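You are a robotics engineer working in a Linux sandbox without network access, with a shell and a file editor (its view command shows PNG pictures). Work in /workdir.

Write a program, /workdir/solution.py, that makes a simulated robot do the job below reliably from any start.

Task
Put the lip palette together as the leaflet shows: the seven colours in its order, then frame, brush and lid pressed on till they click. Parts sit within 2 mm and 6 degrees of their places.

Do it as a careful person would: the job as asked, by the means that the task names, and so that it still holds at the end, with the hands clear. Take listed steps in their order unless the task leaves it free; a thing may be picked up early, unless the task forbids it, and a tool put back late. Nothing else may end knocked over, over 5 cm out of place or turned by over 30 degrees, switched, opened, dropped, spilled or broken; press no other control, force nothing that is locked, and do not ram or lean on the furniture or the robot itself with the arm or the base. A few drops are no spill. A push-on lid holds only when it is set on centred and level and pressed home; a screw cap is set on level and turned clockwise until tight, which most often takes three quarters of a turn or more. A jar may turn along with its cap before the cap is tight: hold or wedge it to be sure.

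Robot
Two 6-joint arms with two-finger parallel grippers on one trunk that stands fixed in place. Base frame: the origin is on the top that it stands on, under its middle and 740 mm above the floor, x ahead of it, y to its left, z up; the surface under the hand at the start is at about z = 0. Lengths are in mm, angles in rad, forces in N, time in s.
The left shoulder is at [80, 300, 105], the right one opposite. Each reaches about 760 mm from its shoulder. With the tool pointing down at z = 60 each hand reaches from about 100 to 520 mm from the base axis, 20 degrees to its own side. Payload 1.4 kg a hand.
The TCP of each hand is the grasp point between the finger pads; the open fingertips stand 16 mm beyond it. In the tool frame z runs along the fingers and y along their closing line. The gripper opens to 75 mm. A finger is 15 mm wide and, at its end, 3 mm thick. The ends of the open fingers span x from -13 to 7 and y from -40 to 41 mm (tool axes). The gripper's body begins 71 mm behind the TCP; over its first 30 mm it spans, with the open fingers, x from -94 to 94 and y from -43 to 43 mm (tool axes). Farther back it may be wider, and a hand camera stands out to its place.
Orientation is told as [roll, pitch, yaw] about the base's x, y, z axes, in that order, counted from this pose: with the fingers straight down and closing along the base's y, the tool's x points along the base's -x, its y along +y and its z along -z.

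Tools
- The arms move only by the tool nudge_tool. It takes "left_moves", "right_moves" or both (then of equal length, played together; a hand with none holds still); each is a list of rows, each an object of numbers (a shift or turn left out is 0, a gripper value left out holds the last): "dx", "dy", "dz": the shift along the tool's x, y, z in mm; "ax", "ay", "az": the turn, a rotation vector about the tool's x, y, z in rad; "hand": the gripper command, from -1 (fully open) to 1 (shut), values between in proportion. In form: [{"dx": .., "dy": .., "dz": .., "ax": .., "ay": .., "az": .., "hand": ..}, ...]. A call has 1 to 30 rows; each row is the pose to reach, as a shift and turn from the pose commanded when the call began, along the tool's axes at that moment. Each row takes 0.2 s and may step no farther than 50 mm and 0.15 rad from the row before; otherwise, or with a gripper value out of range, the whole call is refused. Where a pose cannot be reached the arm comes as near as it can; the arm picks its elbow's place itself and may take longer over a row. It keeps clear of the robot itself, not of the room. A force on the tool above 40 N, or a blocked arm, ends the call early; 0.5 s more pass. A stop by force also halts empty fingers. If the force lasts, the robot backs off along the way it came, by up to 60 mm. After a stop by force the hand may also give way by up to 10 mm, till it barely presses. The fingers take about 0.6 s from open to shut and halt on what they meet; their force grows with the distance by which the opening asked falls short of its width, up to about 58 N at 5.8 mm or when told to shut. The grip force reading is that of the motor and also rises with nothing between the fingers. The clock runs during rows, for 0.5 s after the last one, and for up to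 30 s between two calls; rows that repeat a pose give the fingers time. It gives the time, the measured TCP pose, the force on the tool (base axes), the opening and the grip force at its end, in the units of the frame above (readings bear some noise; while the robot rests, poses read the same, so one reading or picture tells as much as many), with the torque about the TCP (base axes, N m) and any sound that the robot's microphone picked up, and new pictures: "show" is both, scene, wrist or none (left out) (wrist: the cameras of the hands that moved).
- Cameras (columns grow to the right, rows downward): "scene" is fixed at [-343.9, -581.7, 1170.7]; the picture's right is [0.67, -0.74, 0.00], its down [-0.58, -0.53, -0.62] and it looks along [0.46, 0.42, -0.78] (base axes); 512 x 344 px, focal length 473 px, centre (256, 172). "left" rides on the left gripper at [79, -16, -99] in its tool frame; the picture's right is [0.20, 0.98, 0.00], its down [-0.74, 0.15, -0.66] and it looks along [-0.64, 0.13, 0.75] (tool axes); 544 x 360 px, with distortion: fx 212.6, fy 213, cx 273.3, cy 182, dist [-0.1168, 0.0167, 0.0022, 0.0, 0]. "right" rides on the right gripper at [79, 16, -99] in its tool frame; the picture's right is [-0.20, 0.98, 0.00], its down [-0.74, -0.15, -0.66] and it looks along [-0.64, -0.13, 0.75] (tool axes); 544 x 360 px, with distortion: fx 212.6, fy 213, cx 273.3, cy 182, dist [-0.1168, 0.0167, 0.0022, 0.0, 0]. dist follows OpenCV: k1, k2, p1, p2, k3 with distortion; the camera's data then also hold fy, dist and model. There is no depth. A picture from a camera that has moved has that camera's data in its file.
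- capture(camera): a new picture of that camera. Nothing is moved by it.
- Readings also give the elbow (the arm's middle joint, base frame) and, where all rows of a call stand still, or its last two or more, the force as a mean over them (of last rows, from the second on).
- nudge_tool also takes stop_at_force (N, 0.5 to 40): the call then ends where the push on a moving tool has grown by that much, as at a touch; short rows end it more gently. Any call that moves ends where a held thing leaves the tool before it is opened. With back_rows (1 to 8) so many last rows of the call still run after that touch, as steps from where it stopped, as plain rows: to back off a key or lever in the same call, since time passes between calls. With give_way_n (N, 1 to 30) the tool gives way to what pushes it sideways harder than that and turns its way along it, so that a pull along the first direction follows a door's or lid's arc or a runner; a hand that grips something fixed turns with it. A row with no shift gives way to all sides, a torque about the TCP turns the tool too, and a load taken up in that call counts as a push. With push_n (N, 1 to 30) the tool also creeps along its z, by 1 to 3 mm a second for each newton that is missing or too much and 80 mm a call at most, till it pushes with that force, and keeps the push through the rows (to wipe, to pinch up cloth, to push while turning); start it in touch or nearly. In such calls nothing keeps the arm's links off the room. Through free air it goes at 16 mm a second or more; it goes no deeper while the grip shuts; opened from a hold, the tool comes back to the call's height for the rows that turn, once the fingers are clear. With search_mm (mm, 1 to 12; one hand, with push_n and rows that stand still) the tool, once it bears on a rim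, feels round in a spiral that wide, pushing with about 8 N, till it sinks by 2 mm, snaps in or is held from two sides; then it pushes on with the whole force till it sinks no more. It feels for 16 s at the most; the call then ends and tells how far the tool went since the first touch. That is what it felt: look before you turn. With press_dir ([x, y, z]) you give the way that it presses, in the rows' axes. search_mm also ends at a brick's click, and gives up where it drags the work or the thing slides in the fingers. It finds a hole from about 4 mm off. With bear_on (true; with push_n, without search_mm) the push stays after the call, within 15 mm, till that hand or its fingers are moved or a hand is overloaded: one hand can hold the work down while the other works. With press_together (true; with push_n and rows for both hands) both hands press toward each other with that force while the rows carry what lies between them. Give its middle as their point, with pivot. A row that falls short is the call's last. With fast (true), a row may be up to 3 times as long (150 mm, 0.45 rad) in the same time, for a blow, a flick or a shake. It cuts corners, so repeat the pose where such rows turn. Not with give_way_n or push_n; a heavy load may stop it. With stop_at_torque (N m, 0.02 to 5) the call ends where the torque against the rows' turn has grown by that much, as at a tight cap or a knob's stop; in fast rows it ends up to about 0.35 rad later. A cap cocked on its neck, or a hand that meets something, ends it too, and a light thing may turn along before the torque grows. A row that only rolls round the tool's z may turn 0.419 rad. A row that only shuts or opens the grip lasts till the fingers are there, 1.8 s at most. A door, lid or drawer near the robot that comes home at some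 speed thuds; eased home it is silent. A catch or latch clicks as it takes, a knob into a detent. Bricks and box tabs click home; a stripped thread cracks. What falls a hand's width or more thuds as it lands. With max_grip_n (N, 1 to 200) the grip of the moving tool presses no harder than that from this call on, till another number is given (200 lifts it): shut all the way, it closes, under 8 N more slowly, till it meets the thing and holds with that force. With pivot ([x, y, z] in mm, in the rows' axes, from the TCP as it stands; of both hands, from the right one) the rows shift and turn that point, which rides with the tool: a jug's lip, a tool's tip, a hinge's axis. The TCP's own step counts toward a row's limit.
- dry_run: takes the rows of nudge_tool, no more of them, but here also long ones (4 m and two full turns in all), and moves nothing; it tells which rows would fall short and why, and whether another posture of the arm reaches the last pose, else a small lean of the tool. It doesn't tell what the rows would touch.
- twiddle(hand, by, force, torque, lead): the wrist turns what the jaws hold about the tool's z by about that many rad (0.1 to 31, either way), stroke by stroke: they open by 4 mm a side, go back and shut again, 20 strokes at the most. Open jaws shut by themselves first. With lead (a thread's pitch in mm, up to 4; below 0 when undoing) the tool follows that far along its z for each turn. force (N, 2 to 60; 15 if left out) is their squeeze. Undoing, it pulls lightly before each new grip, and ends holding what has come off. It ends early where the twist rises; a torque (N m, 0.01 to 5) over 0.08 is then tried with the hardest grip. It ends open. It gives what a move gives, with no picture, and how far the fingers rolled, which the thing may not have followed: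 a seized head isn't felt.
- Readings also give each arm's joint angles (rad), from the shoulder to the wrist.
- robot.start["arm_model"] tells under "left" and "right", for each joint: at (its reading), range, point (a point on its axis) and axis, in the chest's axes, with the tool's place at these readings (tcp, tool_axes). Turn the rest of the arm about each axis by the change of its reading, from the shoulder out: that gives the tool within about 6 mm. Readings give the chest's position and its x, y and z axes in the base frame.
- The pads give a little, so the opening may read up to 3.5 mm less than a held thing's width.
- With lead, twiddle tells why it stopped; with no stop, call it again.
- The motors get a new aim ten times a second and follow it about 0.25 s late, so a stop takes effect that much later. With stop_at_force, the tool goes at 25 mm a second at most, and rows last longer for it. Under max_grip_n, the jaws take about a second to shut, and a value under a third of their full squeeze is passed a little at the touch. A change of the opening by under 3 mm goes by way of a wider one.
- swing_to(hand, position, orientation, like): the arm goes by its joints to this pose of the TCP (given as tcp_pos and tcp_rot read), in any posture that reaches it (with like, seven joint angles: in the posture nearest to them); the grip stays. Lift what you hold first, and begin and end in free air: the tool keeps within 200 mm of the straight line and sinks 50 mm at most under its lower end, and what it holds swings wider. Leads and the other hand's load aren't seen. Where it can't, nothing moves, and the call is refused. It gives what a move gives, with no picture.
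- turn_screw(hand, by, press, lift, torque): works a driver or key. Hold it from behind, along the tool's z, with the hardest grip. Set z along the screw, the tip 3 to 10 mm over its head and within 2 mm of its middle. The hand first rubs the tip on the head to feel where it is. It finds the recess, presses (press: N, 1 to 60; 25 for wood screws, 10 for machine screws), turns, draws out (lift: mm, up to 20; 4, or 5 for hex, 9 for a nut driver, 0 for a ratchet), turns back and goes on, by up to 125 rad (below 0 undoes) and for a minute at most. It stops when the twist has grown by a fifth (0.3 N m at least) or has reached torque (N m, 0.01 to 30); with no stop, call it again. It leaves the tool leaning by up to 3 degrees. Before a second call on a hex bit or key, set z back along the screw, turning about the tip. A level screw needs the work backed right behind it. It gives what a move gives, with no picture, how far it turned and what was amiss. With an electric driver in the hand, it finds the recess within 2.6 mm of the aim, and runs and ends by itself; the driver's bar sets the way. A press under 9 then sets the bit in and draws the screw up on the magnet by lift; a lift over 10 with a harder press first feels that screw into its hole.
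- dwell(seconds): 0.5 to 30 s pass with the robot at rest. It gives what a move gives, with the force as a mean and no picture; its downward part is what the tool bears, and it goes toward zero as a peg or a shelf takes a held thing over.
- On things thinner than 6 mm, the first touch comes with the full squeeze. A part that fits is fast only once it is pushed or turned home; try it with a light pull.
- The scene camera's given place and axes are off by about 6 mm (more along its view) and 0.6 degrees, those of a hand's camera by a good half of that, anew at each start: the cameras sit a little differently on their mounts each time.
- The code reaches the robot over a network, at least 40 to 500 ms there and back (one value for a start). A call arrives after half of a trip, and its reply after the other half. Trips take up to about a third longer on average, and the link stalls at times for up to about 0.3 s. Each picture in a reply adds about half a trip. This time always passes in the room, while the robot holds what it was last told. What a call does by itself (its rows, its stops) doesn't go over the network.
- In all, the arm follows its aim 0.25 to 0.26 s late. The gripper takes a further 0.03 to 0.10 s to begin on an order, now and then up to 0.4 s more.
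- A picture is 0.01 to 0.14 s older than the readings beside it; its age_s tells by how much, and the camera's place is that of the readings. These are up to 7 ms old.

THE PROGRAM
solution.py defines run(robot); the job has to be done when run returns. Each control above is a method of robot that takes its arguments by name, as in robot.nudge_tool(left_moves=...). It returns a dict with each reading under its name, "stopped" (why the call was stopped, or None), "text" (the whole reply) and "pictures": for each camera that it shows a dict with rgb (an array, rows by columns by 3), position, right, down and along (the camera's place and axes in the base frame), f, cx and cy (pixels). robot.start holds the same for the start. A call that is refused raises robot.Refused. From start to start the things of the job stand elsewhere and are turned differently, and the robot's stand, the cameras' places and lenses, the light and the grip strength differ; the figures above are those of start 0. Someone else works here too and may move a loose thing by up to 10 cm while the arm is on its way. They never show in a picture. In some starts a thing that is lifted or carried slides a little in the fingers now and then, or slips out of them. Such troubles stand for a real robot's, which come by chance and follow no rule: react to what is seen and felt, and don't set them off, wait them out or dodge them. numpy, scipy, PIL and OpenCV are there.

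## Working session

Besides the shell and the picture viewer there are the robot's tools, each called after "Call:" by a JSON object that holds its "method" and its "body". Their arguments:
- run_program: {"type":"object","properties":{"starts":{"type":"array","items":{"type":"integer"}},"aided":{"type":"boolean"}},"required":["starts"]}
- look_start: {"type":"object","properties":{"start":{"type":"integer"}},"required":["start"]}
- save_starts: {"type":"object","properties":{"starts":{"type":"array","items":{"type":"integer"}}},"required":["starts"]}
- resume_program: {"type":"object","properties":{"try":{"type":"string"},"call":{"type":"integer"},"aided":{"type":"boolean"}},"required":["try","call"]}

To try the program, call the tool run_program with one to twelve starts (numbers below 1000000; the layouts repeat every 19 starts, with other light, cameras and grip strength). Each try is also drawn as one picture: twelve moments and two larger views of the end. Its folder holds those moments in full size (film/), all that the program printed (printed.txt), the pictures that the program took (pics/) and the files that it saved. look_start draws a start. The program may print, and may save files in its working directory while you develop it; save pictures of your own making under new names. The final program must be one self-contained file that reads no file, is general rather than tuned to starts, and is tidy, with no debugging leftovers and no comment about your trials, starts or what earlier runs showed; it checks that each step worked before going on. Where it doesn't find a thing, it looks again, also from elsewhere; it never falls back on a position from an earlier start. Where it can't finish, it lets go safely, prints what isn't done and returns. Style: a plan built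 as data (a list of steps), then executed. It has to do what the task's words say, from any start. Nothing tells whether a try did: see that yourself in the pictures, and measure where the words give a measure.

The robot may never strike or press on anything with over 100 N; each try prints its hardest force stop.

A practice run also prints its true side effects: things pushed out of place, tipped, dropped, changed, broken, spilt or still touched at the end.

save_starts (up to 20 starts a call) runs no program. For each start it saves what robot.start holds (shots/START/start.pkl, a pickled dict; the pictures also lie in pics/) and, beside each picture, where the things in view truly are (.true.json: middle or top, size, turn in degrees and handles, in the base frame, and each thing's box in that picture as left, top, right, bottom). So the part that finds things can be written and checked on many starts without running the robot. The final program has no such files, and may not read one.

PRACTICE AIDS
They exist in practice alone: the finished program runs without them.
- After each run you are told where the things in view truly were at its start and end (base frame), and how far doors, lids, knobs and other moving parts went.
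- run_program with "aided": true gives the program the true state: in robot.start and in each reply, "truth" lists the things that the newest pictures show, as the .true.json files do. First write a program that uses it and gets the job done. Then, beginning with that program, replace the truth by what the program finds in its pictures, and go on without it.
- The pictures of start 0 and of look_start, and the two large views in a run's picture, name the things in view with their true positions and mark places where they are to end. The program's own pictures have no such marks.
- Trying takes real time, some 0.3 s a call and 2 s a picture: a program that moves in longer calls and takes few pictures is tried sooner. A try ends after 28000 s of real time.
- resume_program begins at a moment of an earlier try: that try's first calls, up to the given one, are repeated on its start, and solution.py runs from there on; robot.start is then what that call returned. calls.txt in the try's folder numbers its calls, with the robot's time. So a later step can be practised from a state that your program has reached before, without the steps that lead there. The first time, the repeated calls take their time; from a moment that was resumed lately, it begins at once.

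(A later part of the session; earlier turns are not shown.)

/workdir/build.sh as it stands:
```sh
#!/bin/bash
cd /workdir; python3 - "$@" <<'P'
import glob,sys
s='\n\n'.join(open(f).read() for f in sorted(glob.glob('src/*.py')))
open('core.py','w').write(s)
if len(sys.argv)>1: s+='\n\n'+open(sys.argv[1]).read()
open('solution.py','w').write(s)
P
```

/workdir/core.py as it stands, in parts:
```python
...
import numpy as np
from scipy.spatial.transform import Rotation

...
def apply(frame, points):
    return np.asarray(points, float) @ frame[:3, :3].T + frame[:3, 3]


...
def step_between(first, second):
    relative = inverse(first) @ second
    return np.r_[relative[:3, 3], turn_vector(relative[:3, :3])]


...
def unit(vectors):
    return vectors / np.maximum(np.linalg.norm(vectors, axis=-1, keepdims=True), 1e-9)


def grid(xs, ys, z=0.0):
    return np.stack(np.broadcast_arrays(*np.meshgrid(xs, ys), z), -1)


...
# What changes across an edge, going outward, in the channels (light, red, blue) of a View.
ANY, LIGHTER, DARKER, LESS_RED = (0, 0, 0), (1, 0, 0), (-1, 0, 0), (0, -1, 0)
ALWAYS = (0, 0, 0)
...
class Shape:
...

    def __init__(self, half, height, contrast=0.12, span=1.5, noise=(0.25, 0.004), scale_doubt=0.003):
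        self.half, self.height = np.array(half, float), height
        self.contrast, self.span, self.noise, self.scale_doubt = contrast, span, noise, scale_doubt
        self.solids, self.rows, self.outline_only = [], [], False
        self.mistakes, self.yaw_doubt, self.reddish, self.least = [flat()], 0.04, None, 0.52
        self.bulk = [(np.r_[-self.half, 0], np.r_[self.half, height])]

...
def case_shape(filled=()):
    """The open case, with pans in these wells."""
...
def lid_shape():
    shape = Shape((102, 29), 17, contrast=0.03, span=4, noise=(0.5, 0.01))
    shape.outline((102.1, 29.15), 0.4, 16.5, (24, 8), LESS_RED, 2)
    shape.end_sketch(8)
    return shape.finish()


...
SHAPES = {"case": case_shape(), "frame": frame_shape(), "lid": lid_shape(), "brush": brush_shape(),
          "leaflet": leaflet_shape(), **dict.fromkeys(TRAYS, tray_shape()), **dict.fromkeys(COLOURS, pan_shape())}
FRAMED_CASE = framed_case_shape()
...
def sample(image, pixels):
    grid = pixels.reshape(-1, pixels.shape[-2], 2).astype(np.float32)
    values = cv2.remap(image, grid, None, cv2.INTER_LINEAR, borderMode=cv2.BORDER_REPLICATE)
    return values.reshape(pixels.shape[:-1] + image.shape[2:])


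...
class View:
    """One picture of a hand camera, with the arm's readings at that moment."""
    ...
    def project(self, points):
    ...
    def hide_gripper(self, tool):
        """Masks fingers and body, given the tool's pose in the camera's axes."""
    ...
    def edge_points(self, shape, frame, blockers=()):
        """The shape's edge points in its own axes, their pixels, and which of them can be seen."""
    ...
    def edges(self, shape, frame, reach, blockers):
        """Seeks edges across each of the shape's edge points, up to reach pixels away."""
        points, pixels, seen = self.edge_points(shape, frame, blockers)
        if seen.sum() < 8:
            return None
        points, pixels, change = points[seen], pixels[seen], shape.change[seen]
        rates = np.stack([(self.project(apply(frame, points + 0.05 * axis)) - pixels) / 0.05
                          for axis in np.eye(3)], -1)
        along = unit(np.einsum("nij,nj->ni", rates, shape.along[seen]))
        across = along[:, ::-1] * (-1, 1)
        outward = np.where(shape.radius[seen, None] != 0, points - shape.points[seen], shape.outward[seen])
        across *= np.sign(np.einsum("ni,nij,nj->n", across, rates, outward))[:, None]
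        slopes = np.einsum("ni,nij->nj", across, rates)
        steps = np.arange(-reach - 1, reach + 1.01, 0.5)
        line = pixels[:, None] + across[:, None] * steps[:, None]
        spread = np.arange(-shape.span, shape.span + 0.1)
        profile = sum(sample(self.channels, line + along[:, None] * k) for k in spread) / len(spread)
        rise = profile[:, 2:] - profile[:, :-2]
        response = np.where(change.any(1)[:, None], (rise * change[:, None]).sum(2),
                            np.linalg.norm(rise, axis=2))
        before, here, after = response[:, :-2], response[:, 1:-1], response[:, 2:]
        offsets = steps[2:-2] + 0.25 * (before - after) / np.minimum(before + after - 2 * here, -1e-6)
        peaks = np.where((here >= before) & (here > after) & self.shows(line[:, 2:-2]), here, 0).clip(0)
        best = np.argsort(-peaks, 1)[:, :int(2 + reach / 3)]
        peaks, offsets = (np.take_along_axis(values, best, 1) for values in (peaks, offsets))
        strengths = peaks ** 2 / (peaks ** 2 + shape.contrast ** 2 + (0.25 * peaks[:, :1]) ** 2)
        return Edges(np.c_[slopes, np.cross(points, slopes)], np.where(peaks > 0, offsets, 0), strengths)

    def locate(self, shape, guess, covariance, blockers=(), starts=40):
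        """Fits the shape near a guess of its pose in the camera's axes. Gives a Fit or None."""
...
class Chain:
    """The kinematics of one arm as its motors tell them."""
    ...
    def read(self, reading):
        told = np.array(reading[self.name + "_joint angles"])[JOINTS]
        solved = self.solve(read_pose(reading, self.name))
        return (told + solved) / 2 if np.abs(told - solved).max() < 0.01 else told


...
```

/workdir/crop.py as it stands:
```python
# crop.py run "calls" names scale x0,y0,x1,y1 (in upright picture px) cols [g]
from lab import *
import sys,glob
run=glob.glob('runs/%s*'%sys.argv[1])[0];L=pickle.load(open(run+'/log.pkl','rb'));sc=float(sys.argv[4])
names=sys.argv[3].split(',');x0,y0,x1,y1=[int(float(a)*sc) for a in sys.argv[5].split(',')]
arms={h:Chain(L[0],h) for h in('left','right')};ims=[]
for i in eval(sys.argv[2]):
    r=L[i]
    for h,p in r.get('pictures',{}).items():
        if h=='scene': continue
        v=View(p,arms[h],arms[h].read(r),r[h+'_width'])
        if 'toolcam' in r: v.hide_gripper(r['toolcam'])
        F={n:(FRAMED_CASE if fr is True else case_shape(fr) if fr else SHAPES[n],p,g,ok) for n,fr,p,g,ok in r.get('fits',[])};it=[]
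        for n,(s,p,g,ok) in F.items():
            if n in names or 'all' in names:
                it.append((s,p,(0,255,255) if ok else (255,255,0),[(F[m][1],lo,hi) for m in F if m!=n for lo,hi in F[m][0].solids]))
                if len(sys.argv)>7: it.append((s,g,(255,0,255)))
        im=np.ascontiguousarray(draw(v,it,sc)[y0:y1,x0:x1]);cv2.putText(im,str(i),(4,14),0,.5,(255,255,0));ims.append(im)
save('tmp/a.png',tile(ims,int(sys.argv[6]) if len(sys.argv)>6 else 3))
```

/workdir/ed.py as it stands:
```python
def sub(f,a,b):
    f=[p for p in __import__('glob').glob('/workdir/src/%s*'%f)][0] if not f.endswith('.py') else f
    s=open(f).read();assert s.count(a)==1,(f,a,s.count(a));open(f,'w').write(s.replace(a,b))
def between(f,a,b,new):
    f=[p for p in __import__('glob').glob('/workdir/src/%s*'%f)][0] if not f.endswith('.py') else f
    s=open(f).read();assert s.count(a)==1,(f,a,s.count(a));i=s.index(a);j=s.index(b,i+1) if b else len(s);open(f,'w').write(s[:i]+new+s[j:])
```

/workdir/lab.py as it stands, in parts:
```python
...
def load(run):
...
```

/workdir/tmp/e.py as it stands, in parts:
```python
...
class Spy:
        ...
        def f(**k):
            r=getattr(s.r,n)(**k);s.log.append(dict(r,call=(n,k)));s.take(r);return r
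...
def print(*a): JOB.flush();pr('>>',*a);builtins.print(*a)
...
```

Call:
{"method": "run_program", "body": {"starts": [1,2,3,4], "aided": true}}

```text
start 1: the program ran to its end; ended at 634 s after 144 calls; force stops 0; side effects: none; picture: runs/021_start1/film.png
truly, at the start (base frame, mm): palette case middle [391.0, -25.0, 5.0], turned -104.0 degrees; beige colour pan middle [359.0, 150.0, 12.0], turned -37.0 degrees; gold colour pan middle [272.0, -20.0, 7.0], turned 116.0 degrees; orange colour pan middle [166.0, -55.0, 7.0], turned -167.0 degrees; pink colour pan middle [302.0, 162.0, 12.0], turned -109.0 degrees; purple colour pan middle [278.0, 208.0, 12.0], turned 3.0 degrees; palette frame middle [275.0, -329.0, 15.0], turned -80.0 degrees; lip brush middle [436.0, -301.0, 19.0], turned -80.0 degrees; clear palette lid middle [363.0, -313.0, 13.0], turned -80.0 degrees; refill tray middle [354.0, 248.0, 5.0], turned -93.0 degrees; cover tray middle [350.0, -316.0, 10.0], turned -80.0 degrees; palette leaflet middle [609.0, -52.0, 133.0], turned -88.0 degrees
truly, at the end (base frame, mm): palette case middle [391.0, -25.0, 5.0], turned -104.0 degrees; gold colour pan middle [410.0, 25.0, 12.0], turned 75.0 degrees; brown colour pan middle [166.0, 258.0, 7.0], turned 32.0 degrees; palette frame middle [275.0, -329.0, 15.0], turned -80.0 degrees; clear palette lid middle [363.0, -313.0, 13.0], turned -80.0 degrees; cover tray middle [350.0, -316.0, 10.0], turned -80.0 degrees; refill tray middle [353.0, 249.0, 5.0], turned -93.0 degrees
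lay: the red is not where it was
lay: the fingers did not get down round the brown
lay: the fingers did not get down round the brown
lay: the fingers did not get down round the brown
lay: the fingers did not get down round the brown
lay: the fingers did not get down round the brown
lay: the fingers did not get down round the brown
lay: the fingers did not get down round the brown
lay: the fingers did not get down round the brown
lay: the fingers did not get down round the brown
Not done: ('lay', 6)

start 2: the program ran to its end; ended at 617 s after 150 calls; force stops 0; side effects: none; picture: runs/021_start2/film.png
truly, at the start (base frame, mm): palette case middle [375.0, 38.0, 5.0], turned 1.0 degrees; beige colour pan middle [136.0, 100.0, 7.0], turned -33.0 degrees; gold colour pan middle [351.0, 335.0, 12.0], turned 162.0 degrees; orange colour pan middle [411.0, 255.0, 12.0], turned 38.0 degrees; pink colour pan middle [255.0, 308.0, 12.0], turned 78.0 degrees; red colour pan middle [308.0, 202.0, 12.0], turned -178.0 degrees; purple colour pan middle [354.0, -37.0, 7.0], turned -140.0 degrees; brown colour pan middle [231.0, -46.0, 7.0], turned -48.0 degrees; palette frame middle [222.0, -123.0, 10.0], turned 178.0 degrees; lip brush middle [411.0, -306.0, 19.0], turned -73.0 degrees; clear palette lid middle [341.0, -328.0, 13.0], turned -73.0 degrees; refill tray middle [344.0, 240.0, 5.0], turned -86.0 degrees; cover tray middle [328.0, -332.0, 10.0], turned -73.0 degrees; palette leaflet middle [609.0, -60.0, 133.0], turned -93.0 degrees
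truly, at the end (base frame, mm): palette case middle [374.0, 37.0, 5.0], turned 1.0 degrees; beige colour pan middle [293.0, 41.0, 12.0], turned -179.0 degrees; gold colour pan middle [320.0, 42.0, 12.0], turned -179.0 degrees; orange colour pan middle [347.0, 42.0, 12.0], turned 1.0 degrees; pink colour pan middle [374.0, 43.0, 12.0], turned 1.0 degrees; red colour pan middle [401.0, 43.0, 12.0], turned -179.0 degrees; purple colour pan middle [428.0, 44.0, 12.0], turned -179.0 degrees; brown colour pan middle [455.0, 44.0, 12.0], turned 1.0 degrees; palette frame middle [374.0, 37.0, 15.0], turned 1.0 degrees; lip brush middle [374.0, 19.0, 24.0], turned 1.0 degrees; clear palette lid middle [374.0, 37.0, 24.0], turned 1.0 degrees; cover tray middle [328.0, -332.0, 10.0], turned -73.0 degrees; refill tray middle [344.0, 240.0, 5.0], turned -86.0 degrees
check_pans: the case is not where it was
The palette is put together.

start 3: the program ran to its end; ended at 603 s after 150 calls; force stops 0; side effects: none; picture: runs/021_start3/film.png
truly, at the start (base frame, mm): palette case middle [315.0, 170.0, 5.0], turned -90.0 degrees; beige colour pan middle [380.0, 547.0, 12.0], turned 68.0 degrees; gold colour pan middle [249.0, 220.0, 7.0], turned -17.0 degrees; orange colour pan middle [462.0, 151.0, 7.0], turned 133.0 degrees; pink colour pan middle [331.0, 453.0, 12.0], turned 52.0 degrees; red colour pan middle [400.0, 255.0, 7.0], turned 46.0 degrees; purple colour pan middle [115.0, 447.0, 7.0], turned -149.0 degrees; brown colour pan middle [92.0, 527.0, 7.0], turned 77.0 degrees; palette frame middle [283.0, -83.0, 15.0], turned -90.0 degrees; lip brush middle [447.0, -82.0, 19.0], turned -90.0 degrees; clear palette lid middle [373.0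, -82.0, 13.0], turned -90.0 degrees; refill tray middle [359.0, 447.0, 5.0], turned -95.0 degrees; cover tray middle [359.0, -82.0, 10.0], turned -90.0 degrees; palette leaflet middle [614.0, 126.0, 133.0], turned -91.0 degrees
truly, at the end (base frame, mm): palette case middle [314.0, 170.0, 5.0], turned -90.0 degrees; beige colour pan middle [319.0, 251.0, 12.0], turned -90.0 degrees; gold colour pan middle [320.0, 224.0, 12.0], turned 90.0 degrees; orange colour pan middle [320.0, 197.0, 12.0], turned 90.0 degrees; pink colour pan middle [320.0, 170.0, 12.0], turned -90.0 degrees; red colour pan middle [320.0, 143.0, 12.0], turned -90.0 degrees; purple colour pan middle [320.0, 116.0, 12.0], turned 90.0 degrees; brown colour pan middle [320.0, 89.0, 12.0], turned -90.0 degrees; palette frame middle [314.0, 170.0, 15.0], turned -90.0 degrees; lip brush middle [296.0, 170.0, 24.0], turned -90.0 degrees; clear palette lid middle [314.0, 170.0, 24.0], turned -90.0 degrees; refill tray middle [359.0, 447.0, 5.0], turned -95.0 degrees
The palette is put together.

start 4: the program ran to its end; ended at 870 s after 215 calls; force stops 0; side effects: none; picture: runs/021_start4/film.png
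truly, at the start (base frame, mm): palette case middle [315.0, 270.0, 5.0], turned -90.0 degrees; beige colour pan middle [395.0, 492.0, 12.0], turned 169.0 degrees; gold colour pan middle [159.0, 465.0, 7.0], turned 146.0 degrees; orange colour pan middle [189.0, 391.0, 7.0], turned 144.0 degrees; pink colour pan middle [392.0, 304.0, 7.0], turned 167.0 degrees; red colour pan middle [377.0, 377.0, 7.0], turned -22.0 degrees; purple colour pan middle [213.0, 679.0, 7.0], turned -54.0 degrees; brown colour pan middle [168.0, 334.0, 7.0], turned 172.0 degrees; palette frame middle [169.0, 152.0, 10.0], turned 41.0 degrees; lip brush middle [386.0, 13.0, 19.0], turned -76.0 degrees; clear palette lid middle [314.0, -4.0, 13.0], turned -76.0 degrees; refill tray middle [345.0, 535.0, 5.0], turned -90.0 degrees; cover tray middle [300.0, -7.0, 10.0], turned -76.0 degrees
truly, at the end (base frame, mm): palette case middle [315.0, 270.0, 5.0], turned -90.0 degrees; beige colour pan middle [321.0, 351.0, 12.0], turned 90.0 degrees; gold colour pan middle [321.0, 324.0, 12.0], turned -90.0 degrees; orange colour pan middle [321.0, 296.0, 12.0], turned -90.0 degrees; pink colour pan middle [321.0, 270.0, 12.0], turned 90.0 degrees; red colour pan middle [321.0, 243.0, 12.0], turned -90.0 degrees; purple colour pan middle [321.0, 216.0, 12.0], turned 90.0 degrees; brown colour pan middle [321.0, 189.0, 12.0], turned 90.0 degrees; palette frame middle [315.0, 270.0, 15.0], turned -90.0 degrees; lip brush middle [297.0, 270.0, 24.0], turned 90.0 degrees; clear palette lid middle [314.0, -4.0, 13.0], turned -76.0 degrees; refill tray middle [345.0, 535.0, 5.0], turned -90.0 degrees; palette leaflet middle [586.0, 336.0, 133.0], turned -89.0 degrees
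lay: the left arm was stopped: stopped in row 17 (left hand): the arm was blocked (arm near the robot's body); the commanded pose is now the measured one
lay: the fingers did not get down round the brown
press_on: the lid is not where it was
press_on: the lid is not where it was
press_on: the lid is not where it was
press_on: the lid is not where it was
press_on: the lid is not where it was
press_on: the lid has been moved
press_on: the lid is not where it was
press_on: the lid is not where it was
press_on: the lid is not where it was
Not done: ('press_on', 'lid')
```

```bash
cd /workdir && python3 sm.py 021
```

```text
021_start1 [0] [1] 
  [2@21] -0.6 [3] -0.5 [4] slid@52(-0.6,-0.7,-0.1) -1.2 [5] lean0.12 -0.4 [6] lean0.12 
    72 >> lay: the red is not where it was
    ADOPT-red@73 lean0.12 -0.4 [7] lean0.24 -0.1 [8] lean0.70 
    101 >> lay: the fingers did not get down round the brown
    lean0.70 
    106 >> lay: the fingers did not get down round the brown
    lean0.70 
    111 >> lay: the fingers did not get down round the brown
    lean0.70 
    116 >> lay: the fingers did not get down round the brown
    lean0.70 
    121 >> lay: the fingers did not get down round the brown
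    lean0.70 
    126 >> lay: the fingers did not get down round the brown
    lean0.70 
    131 >> lay: the fingers did not get down round the brown
    lean0.70 
    136 >> lay: the fingers did not get down round the brown
    lean0.70 
    141 >> lay: the fingers did not get down round the brown
    
    144 >> Not done: ('lay', 6)
    end t923
021_start2 [0] [1] 
  [2@21] -0.3 [3] -0.8 [4] -1.8 [5] -0.4 [6] !cas@66 -1.0 [7] 0.0 [8] lean0.12 -0.2 
  [9@95] !cas@99 
    99 >> check_pans: the case is not where it was
    ADOPT-case@102 [10] snap@116/2 [11] lean0.12 snap@129/1 [12] lean0.12 snap@145/8 [13] 
    150 >> The palette is put together.
    end t910
021_start3 [0] [1] 
  [2@19] lean0.12 -0.1 [3] -0.4 [4] lean0.12 -1.0 [5] -0.5 [6] -0.3 [7] -0.8 [8] -1.0 
  [9@102] [10] snap@113/4 [11] lean0.36 snap@127/-1 [12] lean0.12 snap@145/8 [13] 
    150 >> The palette is put together.
    end t892
021_start4 [0] [1] 
  [2@23] -0.2 [3] 0.5 [4] -0.0 [5] -0.4 [6] -0.6 [7] -1.0 [8] STOP@90 
    90 >> lay: the left arm was stopped: stopped in row 17 (left hand): the arm was blocked (arm near the robot's body); the commanded pose is now 
    
    95 >> lay: the fingers did not get down round the brown
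    lean0.50 slid@106(-1.,-4.2,-0.1) -2.0 
  [9@109] [10] slid@116(0.6,0.4,-0.2) !cas@116 snap@122/7 [11] lean0.12 snap@150/2 [12] 
    156 >> press_on: the lid is not where it was
    ADOPT-lid@171 
    173 >> press_on: the lid is not where it was
    ADOPT-lid@173 
    175 >> press_on: the lid is not where it was
    !cas@177 ADOPT-lid@178 
    180 >> press_on: the lid is not where it was
    ADOPT-lid@194 
    196 >> press_on: the lid is not where it was
    ADOPT-lid@196 lean0.24 ADOPT-lid@197 
    198 >> press_on: the lid has been moved
    
    201 >> press_on: the lid is not where it was
    ADOPT-lid@204 !cas@207 
    207 >> press_on: the lid is not where it was
    ADOPT-lid@209 
    213 >> press_on: the lid is not where it was
    
    215 >> Not done: ('press_on', 'lid')
    end t1203
```

```bash
cd /workdir && sed -n '/step 8/,$p' runs/021_start1/out.txt | head -16 | cut -c1-200; echo; sed -n '/step 8/,/step 9/p' runs/021_start4/out.txt | cut -c1-230; echo;  sed -n '/step 12/,$p' runs/021_start4/out.txt | grep -v " nu \[" | head -50 | cut -c1-200; grep ADOPT runs/021_start4/out.txt | head -14
```

```text
== step 8 ('lay', 6) after call 97 t610 
   PICK brown left lean 0.70 w 30.0
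98 l nu [171.8 261.5  64.3] Fz0 w75  | T? [166 258   0] 32 t0 d [-1.5 -1.4  0. ] -0.1
99 l nuP [173.5 262.1  66. ] Fz-1 w75  bro:0.64/38 | T [166 258   0] 32 t0 d [-1.5 -1.2  0. ] -0.1
100 l nuP [173.1 262.6  36.2] Fz-0 w46  bro:0.62/38 | T [166 258   0] 32 t0 d [-1.4 -1.1 -0. ] 0.0
101 l nu [174.5 262.2  28. ] Fz6 w45  | T [166 258   0] 32 t0 d [-1.4 -1.1 -0. ] 0.0
>> lay: the fingers did not get down round the brown
102 l nu [175.8 260.3  28.6] Fz7 w58  | T [166 258   0] 32 t0 d [-1.4 -1.1 -0. ] 0.0
103 l nu [175.2 259.6  62.5] Fz-1 w59  | T [166 258   0] 32 t0 d [-1.4 -1.1 -0. ] 0.0
   PICK brown left lean 0.70 w 30.0
104 l nuP [173.4 262.4  64.9] Fz1 w75  bro:0.59/38 | T [166 258   0] 32 t0 d [-1.4 -0.9 -0. ] 0.1
105 l nuP [173.4 262.7  35.9] Fz0 w45  bro:0.62/38 | T [166 258   0] 32 t0 d [-1.4 -0.9 -0. ] 0.1
106 l nu [173.4 262.9  28. ] Fz7 w45  | T [166 258   0] 32 t0 d [-1.4 -0.9 -0. ] 0.1
>> lay: the fingers did not get down round the brown
107 l nu [174.6 262.   28.4] Fz7 w59  | T [166 258   0] 32 t0 d [-1.4 -0.9 -0. ] 0.1
108 l nu [174.  261.9  62.3] Fz-1 w59  | T [166 258   0] 32 t0 d [-1.4 -0.9 -0. ] 0.1

== step 8 ('lay', 6) after call 89 t582 
   PICK brown left lean 0.00 w 22.0
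90 l nuP [183.2 328.4 112.4] Fz0 w75 STOP stopped in row 17 (left hand): the arm was blocked (arm near the robot's body); the commanded pose is now the  stops so far: 1 | T [168 334   0] 172 t0 d [ 0.6  1.1 -0.4] 0.2
>> lay: the left arm was stopped: stopped in row 17 (left hand): the arm was blocked (arm near the robot's body); the commanded pose is now the measured one
   PICK brown left lean 0.00 w 22.0
91 l nu [183.3 328.5 112.4] Fz-1 w75  stops so far: 1 | T [168 334   0] 172 t0 d [ 0.6  1.1 -0.4] 0.2
92 l sw [183.1 328.4 112.4] Fz0 w75  stops so far: 1 | T [168 334   0] 172 t0 d [ 0.6  1.1 -0.4] 0.2
93 l nuP [174.9 333.2 108.3] Fz2 w75  left hand out of reach, approached as far as the arm can: row 2 (row 2: the arm would meet the robot's body; short by 4.0 mm and 0.0 rad) stops so far: 1 cas:0.58/144 bro:0.83/45 | T [168 334 
94 l nuP [174.4 333.4 107.7] Fz3 w43  left hand out of reach, approached as far as the arm can: row 1 (row 1: the arm would meet the robot's body; short by 7.0 mm and 0.017 rad) stops so far: 1 cas:0.54/178 bro:0.85/45 | T [168 33
95 l nu [169.  334.1  79.1] Fz1 w38  left hand out of reach, approached as far as the arm can: row 8 (row 8: the arm would meet the robot's body; short by 6.0 mm and 0.017 rad) stops so far: 1 | T [168 334   0] 172 t0 d [ 0.1  0.9
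>> lay: the fingers did not get down round the brown
96 l nu [172.4 333.7  79.3] Fz1 w52  stops so far: 1 | T [168 334   0] 172 t0 d [ 0.1  0.9 -0.6] 0.3
   PICK brown left lean 0.50 w 30.0
97 l nu [170.9 334.3 103.7] Fz-2 w75  stops so far: 1 | T [168 334   0] 172 t0 d [ 0.1  0.9 -0.6] 0.3
98 l sw [170.3 334.1 104.4] Fz0 w75  stops so far: 1 | T [168 334   0] 172 t0 d [ 0.1  0.9 -0.6] 0.3
99 l nu [232.5 358.6 110.9] Fz1 w75  stops so far: 1 | T [168 334   0] 172 t0 d [ 0.1  0.9 -0.6] 0.3
100 l nuP [175.6 334.   64.9] Fz1 w75  stops so far: 1 cas:0.72/21 bro:0.65/38 | T [168 334   0] 172 t0 d [-0.1  0.9 -0.7] 0.3
101 l nuP [176.1 333.7  36.1] Fz-0 w45  stops so far: 1 cas:0.75/15 bro:0.74/38 | T [168 334   0] 172 t0 d [-0.2  0.8 -0.8] 0.3
102 l nu [175.5 334.   20.2] Fz1 w45  stops so far: 1 | T [168 334   0] 172 t0 d [-0.2  0.8 -0.8] 0.3
103 l nu [175.5 333.7  20.3] Fz0 w29  stops so far: 1 | T [168 334   0] 173 t0 d [-0.2  0.8 -0.8] -0.7
104 l nuP [175.4 333.   46.8] Fz-1 w29  stops so far: 1 bro:0.72/23 cas:0.62/33 | T [168 334  26] 172 t0 d [-0.3  0.4 -0.3] 0.5
105 l nuP [319.1 182.4  49.3] Fz-0 w29  stops so far: 1 bro:0.70/24 cas:0.64/130 | T [321 188  30] 90 t0 inC [82.  6.] dC [-0.4 -0.5 -1.1] 0.1
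106 l nuP [319.8 181.8  33.8] Fz0 w29  stops so far: 1 bro:0.77/26/m12 SLID[-1.   0.3 -4.2 -0.1 -0.1  0. ] !fir:0.54/15 cas:0.71/116 | T [320 189  13] 90 t1 inC [81.  5.] dC [-0.5 -0.  -5. ] -0.2
107 l nu [321.  179.8  28.1] Fz0 w29  stops so far: 1 OVER-2.0 | T [321 187   8] 90 t1 inC [83.  6.]
108 l nu [320.5 180.2  27.7] Fz-0 w42  stops so far: 1 | T [321 188   5] 90 t9 inC [82.  6.]
109 l nuP [320.6 179.6  56.1] Fz-0 w42  stops so far: 1 cas:0.67/144 | T [321 188   5] 90 t9 inC [82.  6.]
== step 9 ('check_pans',) after call 109 t684 

== step 12 ('press_on', 'lid') after call 153 t891 
   PICK lid left lean 0.00 w 58.0
155 l nuP [308.8  17.7  68.7] Fz0 w75  stops so far: 1 lid:0.45/68 | T [314  -4   5] -76 t0 d [ 0.2  1.3 -0.2] -0.4
156 l nuP [308.5  17.9  42. ] Fz1 w75  stops so far: 1 !lid:0.40/68 | T [314  -4   5] -76 t0
>> press_on: the lid is not where it was
161 r nuP [287.8 -35.7 120.1] Fz1 w75  stops so far: 1 | T [314  -4   5] -76 t0
162 r nuP [302.2 -49.1 119.4] Fz1 w75  stops so far: 1 | T [314  -4   5] -76 t0
164 r nuP [269.9 -23.2 118.8] Fz-1 w75  stops so far: 1 cas:0.66/58 | T [314  -4   5] -76 t0
168 l nuP [285.2  32.3 121. ] Fz-2 w75  stops so far: 1 cas:0.78/75 | T [314  -4   5] -76 t0
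169 l nuP [269.2  19.9 120.8] Fz-1 w75  stops so far: 1 | T [314  -4   5] -76 t0
171 l nuP [299.7  45.4 120.3] Fz-0 w75  stops so far: 1 | T [314  -4   5] -76 t0
   ADOPT lid v 172 q0.61 n31 m8 None -> [373.4  31.    5. ] 104.0 [314.0, -4.0, 13.0] -76.0
172 l nuP [250.7 180.  135.2] Fz-0 w75  stops so far: 1 cas:0.51/186 | T [314  -4   5] -76 t0 d [59.4 35.   0. ] 0.2
   PICK lid left lean 0.00 w 58.0
173 l nuP [367.   52.6  69.2] Fz-2 w75  stops so far: 1 !lid:0.43/68 | T [314  -4   5] -76 t0
>> press_on: the lid is not where it was
   ADOPT lid v 174 q0.53 n55 m12 None -> [377.1  27.8   5. ] 104.0 [314.0, -4.0, 13.0] -76.0
174 l nuP [325.9  72.7 120.7] Fz-1 w75  stops so far: 1 cas:0.70/107 | T [314  -4   5] -76 t0 d [63.1 31.8  0. ] -0.3
   PICK lid left lean 0.00 w 58.0
175 l nuP [372.2  48.8  68.9] Fz0 w75  stops so far: 1 !lid:0.44/68 | T [314  -4   5] -76 t0
>> press_on: the lid is not where it was
176 l nuP [325.4  72.3 119.7] Fz-1 w75  stops so far: 1 cas:0.70/106 | T [314  -4   5] -76 t0
177 l nuP [312.8  57.3 121.3] Fz-1 w75  stops so far: 1 !cas:0.32/181 | T [314  -4   5] -76 t0
   ADOPT lid v 179 q0.61 n66 m20 None -> [314.1  -2.4   5.1] 104.0 [314.0, -4.0, 13.0] -76.0
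179 l nuP [336.6  87.  120.4] Fz1 w75  stops so far: 1 | T [314  -4   5] -76 t0 d [0.1 1.6 0.1] -0.4
   PICK lid left lean 0.00 w 58.0
180 l nuP [309.7  19.   69.9] Fz-0 w75  stops so far: 1 !lid:0.45/68 | T [314  -4   5] -76 t0
>> press_on: the lid is not where it was
184 r nuP [286.8 -34.6 119.8] Fz-1 w75  stops so far: 1 | T [314  -4   5] -76 t0
185 r nuP [301.9 -49.1 118.4] Fz-1 w75  stops so far: 1 | T [314  -4   5] -76 t0
187 r nuP [271.7 -22.  120. ] Fz-1 w75  stops so far: 1 cas:0.65/62 | T [314  -4   5] -76 t0
191 l nuP [285.8  33.2 119.9] Fz-0 w75  stops so far: 1 cas:0.77/76 | T [314  -4   5] -76 t0
192 l nuP [268.4  20.  120.4] Fz0 w75  stops so far: 1 | T [314  -4   5] -76 t0
194 l nuP [298.5  45.6 120.7] Fz-1 w75  stops so far: 1 | T [314  -4   5] -76 t0
   ADOPT lid v 195 q0.54 n59 m10 None -> [328.4 434.2  13.7] -2.0 [314.0, -4.0, 13.0] -76.0
195 l nuP [249.7 180.1 134.9] Fz0 w75  stops so far: 1 cas:0.50/186 | T [314  -4   5] -76 t0 d [ 14.4 438.2   8.7] 73.6
   PICK lid left lean 0.00 w 58.0
196 l nuP [304.8 435.3  77.1] Fz0 w75  stops so far: 1 cas:0.52/182 !lid:0.49/68 | T [314  -4   5] -76 t0
>> press_on: the lid is not where it was
   ADOPT lid v 197 q0.53 n29 m4 None -> [230.3 340.6  13.2] 2.0 [314.0, -4.0, 13.0] -76.0
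197 l nuP [306.  422.7 119. ] Fz-0 w75  stops so far: 1 cas:0.58/122 | T [314  -4   5] -76 t0 d [-83.7 344.6   8.2] 77.5
   PICK lid left lean 0.24 w 58.0
   ADOPT lid v 198 q0.68 n38 m14 [230.4 340.6  13.2] -> [310.2 267.4   6.6] 90.0 [314.0, -4.0, 13.0] -76.0
198 l nuP [209.3 339.4  76.5] Fz1 w75  stops so far: 1 cas:0.58/107 !lid:0.15/64 | T [314  -4   5] -76 t0 d [ -3.8 271.4   1.6] -13.8
>> press_on: the lid has been moved
   PICK lid left lean 0.00 w 58.0
200 l nuP [310.7 247.7  71.9] Fz1 w75  stops so far: 1 cas:0.54/176 lid:0.72/41/m12 | T [314  -4   5] -76 t0 d [  0.4 272.4  -0.4] -14.0
201 l nuP [314.  248.5  42.1] Fz0 w75  stops so far: 1 cas:0.49/176 !lid:0.38/58 | T [314  -4   5] -76 t0
>> press_on: the lid is not where it was
204 l nuP [290.4 270.7 119.8] Fz-0 w75  stops so far: 1 cas:0.54/183 | T [314  -4   5] -76 t0
   ADOPT first tray v 8 q0.70 n42 m16 None -> [301.3  -7.9   0. ] 14.0 [300.0, -7.0, 10.0] -76.0
   ADOPT second tray v 12 q0.71 n57 m23 None -> [348.7 536.1  -0. ] 90.0 [345.0, 535.0, 5.0] -90.0
   ADOPT case v 6 q0.68 n256 m97 None -> [314.4 269.1   0. ] -90.0 [315.0, 270.0, 5.0] -90.0
   ADOPT frame v 9 q0.64 n185 m63 None -> [167.7 150.7  -0. ] 42.0 [169.0, 152.0, 10.0] 41.0
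   ADOPT leaflet v 7 q0.65 n61 m21 None -> [488.  331.4   0. ] -87.0 [586.0, 336.0, 133.0] -89.0
   ADOPT brush v 8 q0.81 n60 m30 None -> [386.   13.3  15.7] 104.0 [386.0, 13.0, 19.0] -76.0
   ADOPT lid v 18 q0.67 n61 m22 None -> [314.8  -3.9   5. ] 104.0 [314.0, -4.0, 13.0] -76.0
   ADOPT purple v 12 q0.75 n46 m20 None -> [213.2 680.   -0. ] 123.0 [213.0, 679.0, 7.0] -54.0
   ADOPT red v 10 q0.76 n40 m18 None -> [376.7 379.2  -0. ] -22.0 [377.0, 377.0, 7.0] -22.0
   ADOPT pink v 10 q0.86 n40 m22 None -> [392.1 306.2   0. ] -12.0 [392.0, 304.0, 7.0] 167.0
   ADOPT gold v 0 q0.83 n46 m23 None -> [159.2 466.8  -0. ] 146.0 [159.0, 465.0, 7.0] 146.0
   ADOPT orange v 0 q0.84 n41 m21 None -> [188.8 393.    0. ] 144.0 [189.0, 391.0, 7.0] 144.0
   ADOPT brown v 10 q0.75 n45 m20 None -> [167.3 335.9  -0. ] -7.0 [168.0, 334.0, 7.0] 172.0
   ADOPT beige v 6 q0.64 n48 m14 None -> [393.7 491.4   5. ] -10.0 [395.0, 492.0, 12.0] 169.0
```

```bash
cd /workdir && python3 crop.py 021_start4 "[155,156,161,162,168,171]" lid 1.5 70,30,470,360 3
```

```text
(no output)
```

View /workdir/tmp/a.png

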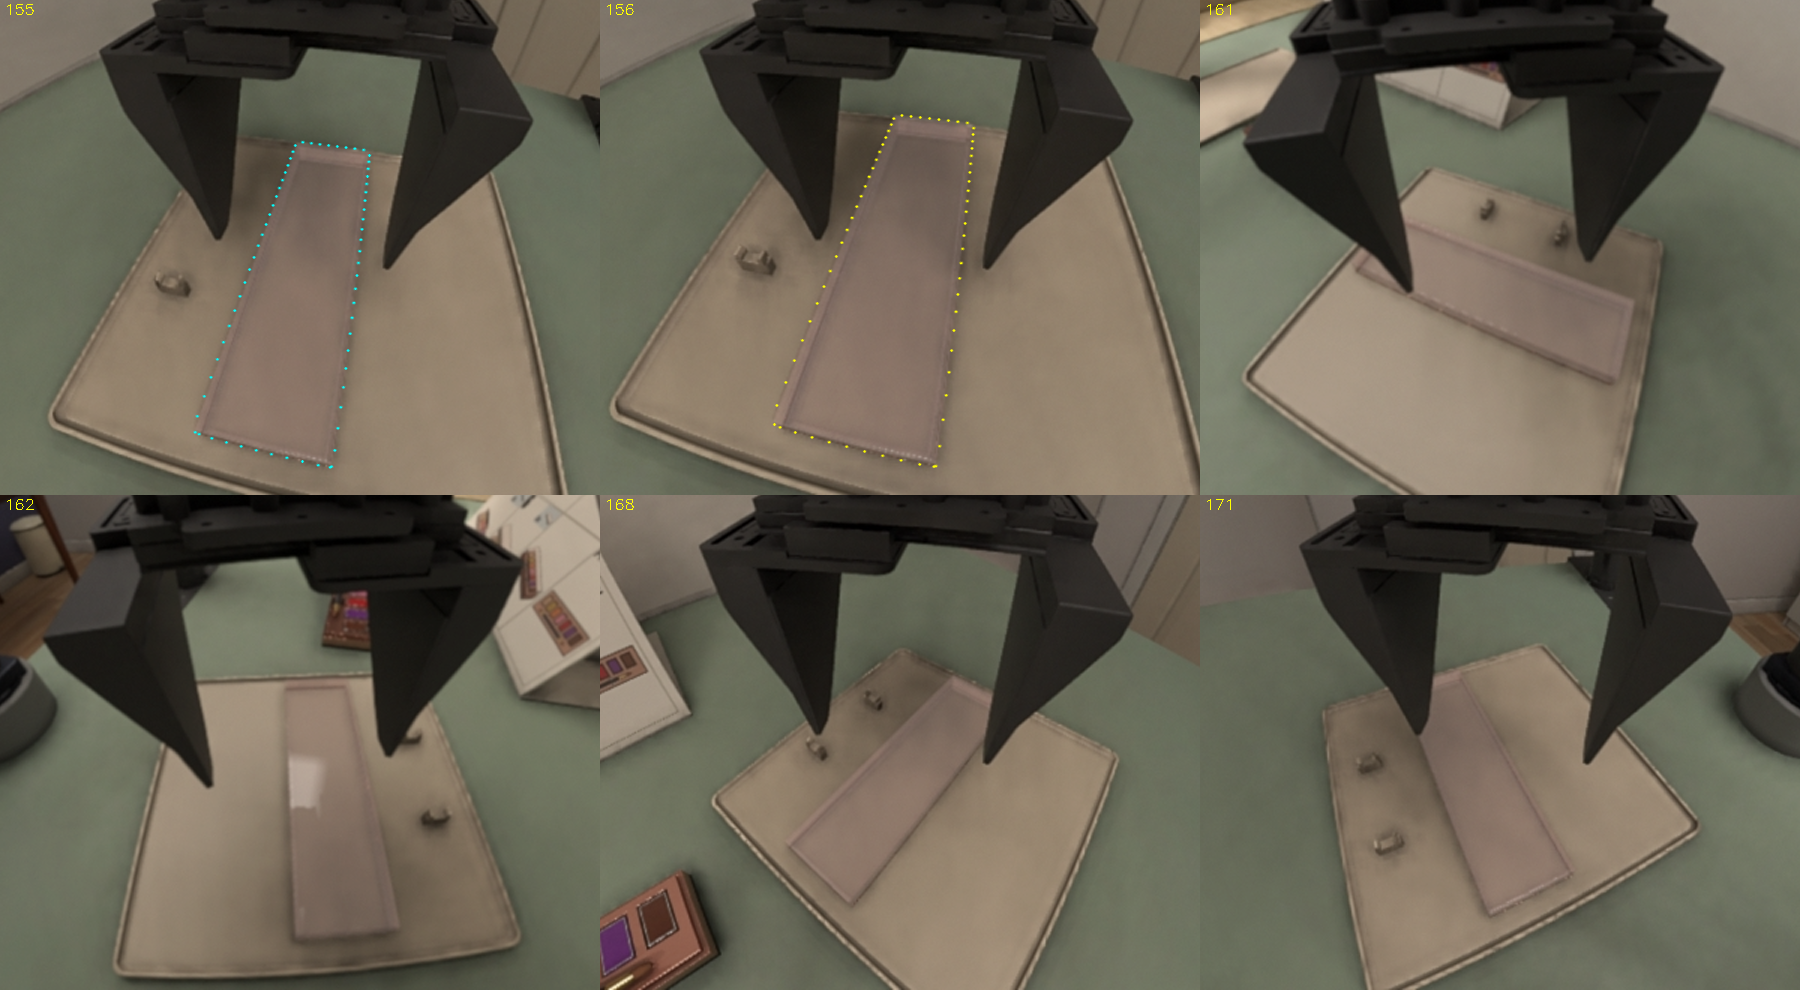

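```bash
cd /workdir && cat >> lab.py <<'E'
import glob
_L={}
def getview(run,i):
    run=glob.glob('/workdir/runs/%s*'%run)[0]
    if run not in _L:
        if len(_L)>1: _L.clear()
        L=pickle.load(open(run+'/log.pkl','rb'));_L[run]=L,{h:Chain(L[0],h) for h in('left','right')}
    L,arms=_L[run];r=L[i];(h,p),=[x for x in r['pictures'].items() if x[0]!='scene'];v=View(p,arms[h],arms[h].read(r),r[h+'_width']);v.hide_gripper(r['toolcam']);v.i=i
    v.F={n:(FRAMED_CASE if fr is True else case_shape(fr) if fr else SHAPES[n],p,g,ok) for n,fr,p,g,ok in r.get('fits',[])}
    return v
def fitted(run,name):
    run=glob.glob('/workdir/runs/%s*'%run)[0];L=pickle.load(open(run+'/log.pkl','rb'))
    return [i for i,r in enumerate(L) if any(f[0]==name for f in r.get('fits',[]))]
E
cat > w2.py <<'E'
from lab import *
import matplotlib;matplotlib.use('Agg');import matplotlib.pyplot as plt
S=[('021_start4',i) for i in(155,156,180,18)]+[('020',i) for i in(131,132,135,138)]+[(r,i) for r in('021_start2','021_start3') for i in fitted(r,'lid')[-6:][:4]]
fig,ax=plt.subplots(4,4,figsize=(18,12))
for a,(run,i) in zip(ax.flat,S):
    v=getview(run,i);s,p,g,ok=v.F['lid'];pts,px,seen=v.edge_points(s,p)
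    out=v.project(apply(p,pts+s.outward*.1))-px;al=unit(v.project(apply(p,pts+s.along*.1))-px);ac=al[:,::-1]*(-1,1);ac*=np.sign((ac*out).sum(1))[:,None]
    t=np.arange(-10,10.1,.5)
    for side,ls in((1,'-'),(-1,'--')):
        m=seen&(s.outward[:,1]==side)&(s.outward[:,0]==0)
        if m.sum()<3: continue
        pr=sample(v.channels,px[m][:,None]+ac[m][:,None]*t[:,None]).mean(0)
        for k,c in enumerate('krb'): a.plot(t,pr[:,k]-pr[-1,k],c+ls)
    a.set_title('%s %d'%(run,i));a.grid();a.set_ylim(-.25,.35)
plt.tight_layout();plt.savefig('tmp/a.png',dpi=80)
E
python3 w2.py
```

```text
Traceback (most recent call last):
  File "/workdir/w2.py", line 2, in <module>
    import matplotlib;matplotlib.use('Agg');import matplotlib.pyplot as plt
    ^^^^^^^^^^^^^^^^^
ModuleNotFoundError: No module named 'matplotlib'
```

View /workdir/tmp/a.png

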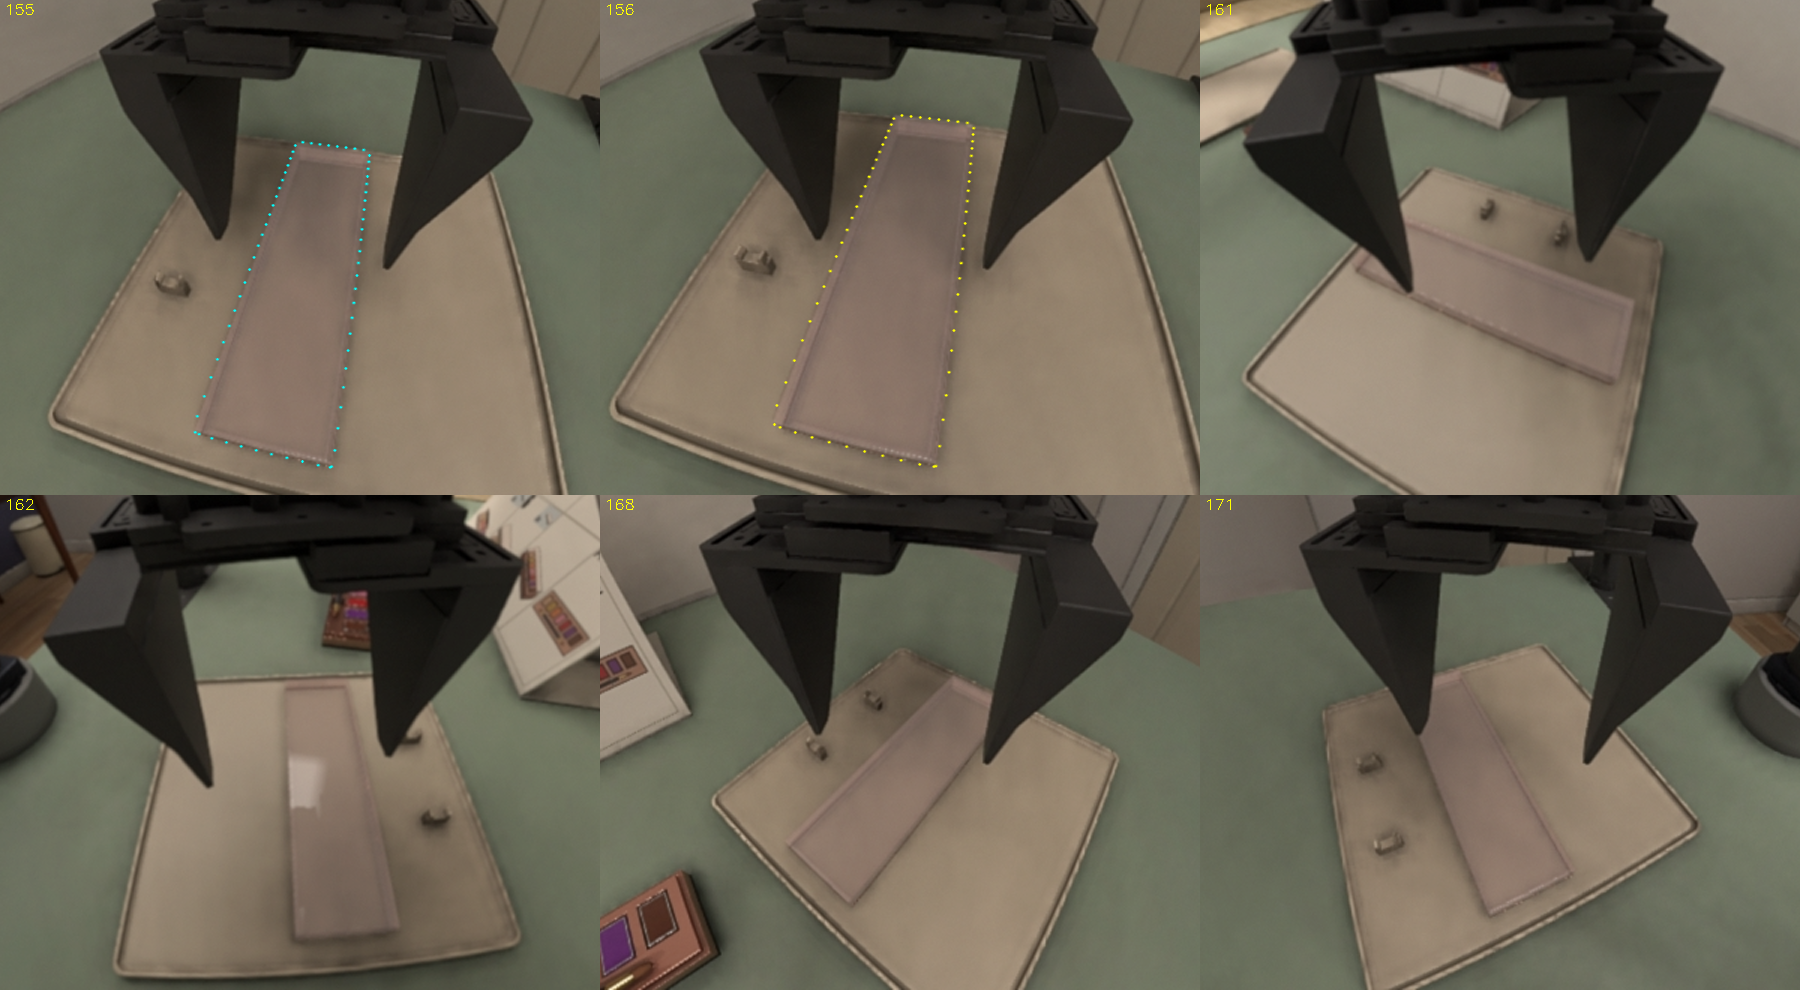

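```bash
cd /workdir && cat > w2.py <<'E'
from lab import *
S=[('021_start4',i) for i in(155,156,18)]+[('020',i) for i in(131,135)]+[(r,i) for r in('021_start2','021_start3') for i in fitted(r,'lid')[-6:][1:3]]
for run,i in S:
    v=getview(run,i);s,p,g,ok=v.F['lid'];pts,px,seen=v.edge_points(s,p)
    out=v.project(apply(p,pts+s.outward*.1))-px;al=unit(v.project(apply(p,pts+s.along*.1))-px);ac=al[:,::-1]*(-1,1);ac*=np.sign((ac*out).sum(1))[:,None]
    t=np.array([-8,-4,-3,-2,-1,0,1,2,3,4,8.])
    m=seen&(s.outward[:,1]!=0)&(s.outward[:,0]==0)
    P=sample(v.channels,px[m][:,None]+ac[m][:,None]*t[:,None]);pr=P.mean(0)
    print(run,i,*[' '.join('%3.0f'%x for x in 100*(pr[:,k]-pr[-1,k]))+' |' for k in range(3)],'noise',(100*np.diff(P[:,-2:],axis=1).std(0)[0]).round(1))
E
python3 w2.py
```

```text
021_start4 155   4   6   5   3  -4 -11 -12  -9  -6  -4   0 |   8  10   9   8   7   5   3   1   0   0   0 |   9  11  10   9   7   4   1   0   0   0   0 | noise [5.  2.  0.9]
021_start4 156   8  13  11   8   2  -6  -9  -7  -5  -3   0 |   9   9   9   8   6   4   2   1   0   0   0 |  10  11  10   9   7   4   1   0   0   0   0 | noise [5.8 2.7 1.3]
021_start4 18  -6 -19 -19 -20 -20 -14  -6  -2  -0   2   0 |  12  17  17  16  13   9   5   2   1   1   0 |   4   5   5   3   2   1   0   0  -0  -0   0 | noise [25.3  2.7  1.1]
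020 131 -20 -24 -21 -20 -23 -21 -15 -12  -9  -7   0 |  15  17  17  16  13   8   4   1   1   1   0 |   5   7   6   6   4   2   1   1   0   0   0 | noise [5.9 1.7 1. ]
020 135   3  11   9   9   7   9  16  17  14  12   0 |  28  26  25  23  19  12   5   2   1   0   0 |   4   5   4   3   2   1   1  -0  -1  -1   0 | noise [28.5  3.5  1.9]
021_start2 134 -23 -19 -20 -20 -19 -18 -14 -10  -7  -5   0 |  16  16  16  15  12   8   4   2   1   1   0 |   6   7   7   6   5   3   2   1   0  -0   0 | noise [6.2 3.1 0.8]
021_start2 137  -1   2   1   2   2   4   8  10  10   9   0 |  29  28  27  24  19  13   8   4   3   2   0 |   5   5   4   4   3   1   0  -1  -1  -1   0 | noise [23.3  4.2  2. ]
021_start3 135 -15 -16 -17 -16 -16 -16 -11  -8  -5  -3   0 |  14  14  15  14  11   8   4   2   1   1   0 |   8   9   8   8   6   4   2   1   0   0   0 | noise [6.6 3.2 1. ]
021_start3 138  13   9   9   9   8  11  17  18  17  15   0 |  26  28  26  23  19  13   7   3   2   1   0 |   6   6   6   5   4   2   1   0  -0  -0   0 | noise [34.5  3.4  1.9]
```

```bash
cd /workdir && python3 - <<'E'
from ed import *
sub('20','''        rise = profile[:, 2:] - profile[:, :-2]
''','''        rise = gaussian_filter1d(profile[:, 2:] - profile[:, :-2], 2 * shape.blur, axis=1)
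''')
sub('00','from scipy.spatial','from scipy.ndimage import gaussian_filter1d\nfrom scipy.spatial')
sub('10',"noise=(0.25, 0.004), scale_doubt=0.003):","blur=0.01, noise=(0.25, 0.004),\n                 scale_doubt=0.003):")
sub('10',"self.contrast, self.span, self.noise, self.scale_doubt = contrast, span, noise, scale_doubt","self.contrast, self.span, self.blur = contrast, span, blur\n        self.noise, self.scale_doubt = noise, scale_doubt")
sub('10',"ANY, LIGHTER, DARKER, LESS_RED = (0, 0, 0), (1, 0, 0), (-1, 0, 0), (0, -1, 0)","ANY, LIGHTER, DARKER, LESS_RED, LESS_PINK = (0, 0, 0), (1, 0, 0), (-1, 0, 0), (0, -1, 0), (0, -1, -1.5)")
E
./build.sh; cat > w3.py <<'E'
from lab import *
S=[('021_start4',i) for i in(155,156,180,18,173,175,196,200,201)]+[('020',i) for i in(131,132,135,137,138,139)]+[(r,i) for r in('021_start2','021_start3') for i in fitted(r,'lid')[-6:]]
V=[getview(*s) for s in S];print([s[1] for s in S])
cov=np.diag([1,1,.5,.005,.005,.01])**2
for ch,blur,con,span in [((0,-1,0),.01,.03,4),((0,-1,-1),.01,.03,4),((0,-1,-1),1,.02,4),((0,-1,-1.5),1,.025,4),((0,-1,-1.5),1.5,.02,5),((0,-1,-2.5),1.2,.025,5),((0,-.5,-2),1.2,.02,5)]:
    s=lid_shape();s.change=s.change*0+ch;s.blur=blur;s.contrast=con;s.span=span;o=[];d=[]
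    for v in V:
        f=v.locate(s,v.F['lid'][2],cov);o.append(f.quality);d.append(step_between(v.F['lid'][1],f.pose)[:3])
    print(ch,blur,con,' '.join('%2.0f'%(100*q) for q in o),np.mean(d[9:],0).round(2),np.std(d[9:],0).round(2))
E
python3 w3.py
```

```text
[155, 156, 180, 18, 173, 175, 196, 200, 201, 131, 132, 135, 137, 138, 139, 133, 134, 137, 138, 139, 140, 134, 135, 138, 140, 141, 142]
(0, -1, 0) 0.01 0.03 45 39 45 67 16 42  9 41 37 67 64 77 63 61 79 66 58 66 50 51 64 55 54 64 54 53 66 [ 0.07  0.04 -0.08] [0.42 0.13 0.37]
(0, -1, -1) 0.01 0.03 69 64 66 68 17 44 14 39 39 74 75 79 65 65 79 74 69 72 52 55 68 65 66 69 59 60 68 [-0.1   0.04 -0.24] [0.08 0.14 0.37]
(0, -1, -1) 1 0.02 73 69 71 68 14 43 11 37 37 76 79 81 64 60 77 80 76 78 55 59 73 70 70 71 60 61 70 [-0.09  0.04 -0.34] [0.11 0.15 0.4 ]
(0, -1, -1.5) 1 0.025 74 69 72 61 16 42 11 36 36 74 78 78 64 59 74 77 74 75 54 57 71 69 69 68 60 60 70 [-0.14  0.03 -0.4 ] [0.13 0.15 0.42]
(0, -1, -1.5) 1.5 0.02 70 66 66 49 13 40  5 29 28 68 75 74 57 53 59 76 73 70 51 53 62 62 64 61 54 53 63 [-0.13  0.01 -0.43] [0.15 0.16 0.44]
(0, -1, -2.5) 1.2 0.025 78 73 75 50 17 41  9 33 33 74 78 77 62 58 67 79 76 75 56 58 70 71 71 68 63 59 72 [-0.14  0.02 -0.46] [0.53 0.16 0.44]
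(0, -0.5, -2) 1.2 0.02 76 72 73 41 15 39  5 34 35 68 67 67 60 57 61 72 70 67 52 55 66 69 67 63 63 56 68 [-0.26  0.01 -0.49] [0.55 0.16 0.45]
```

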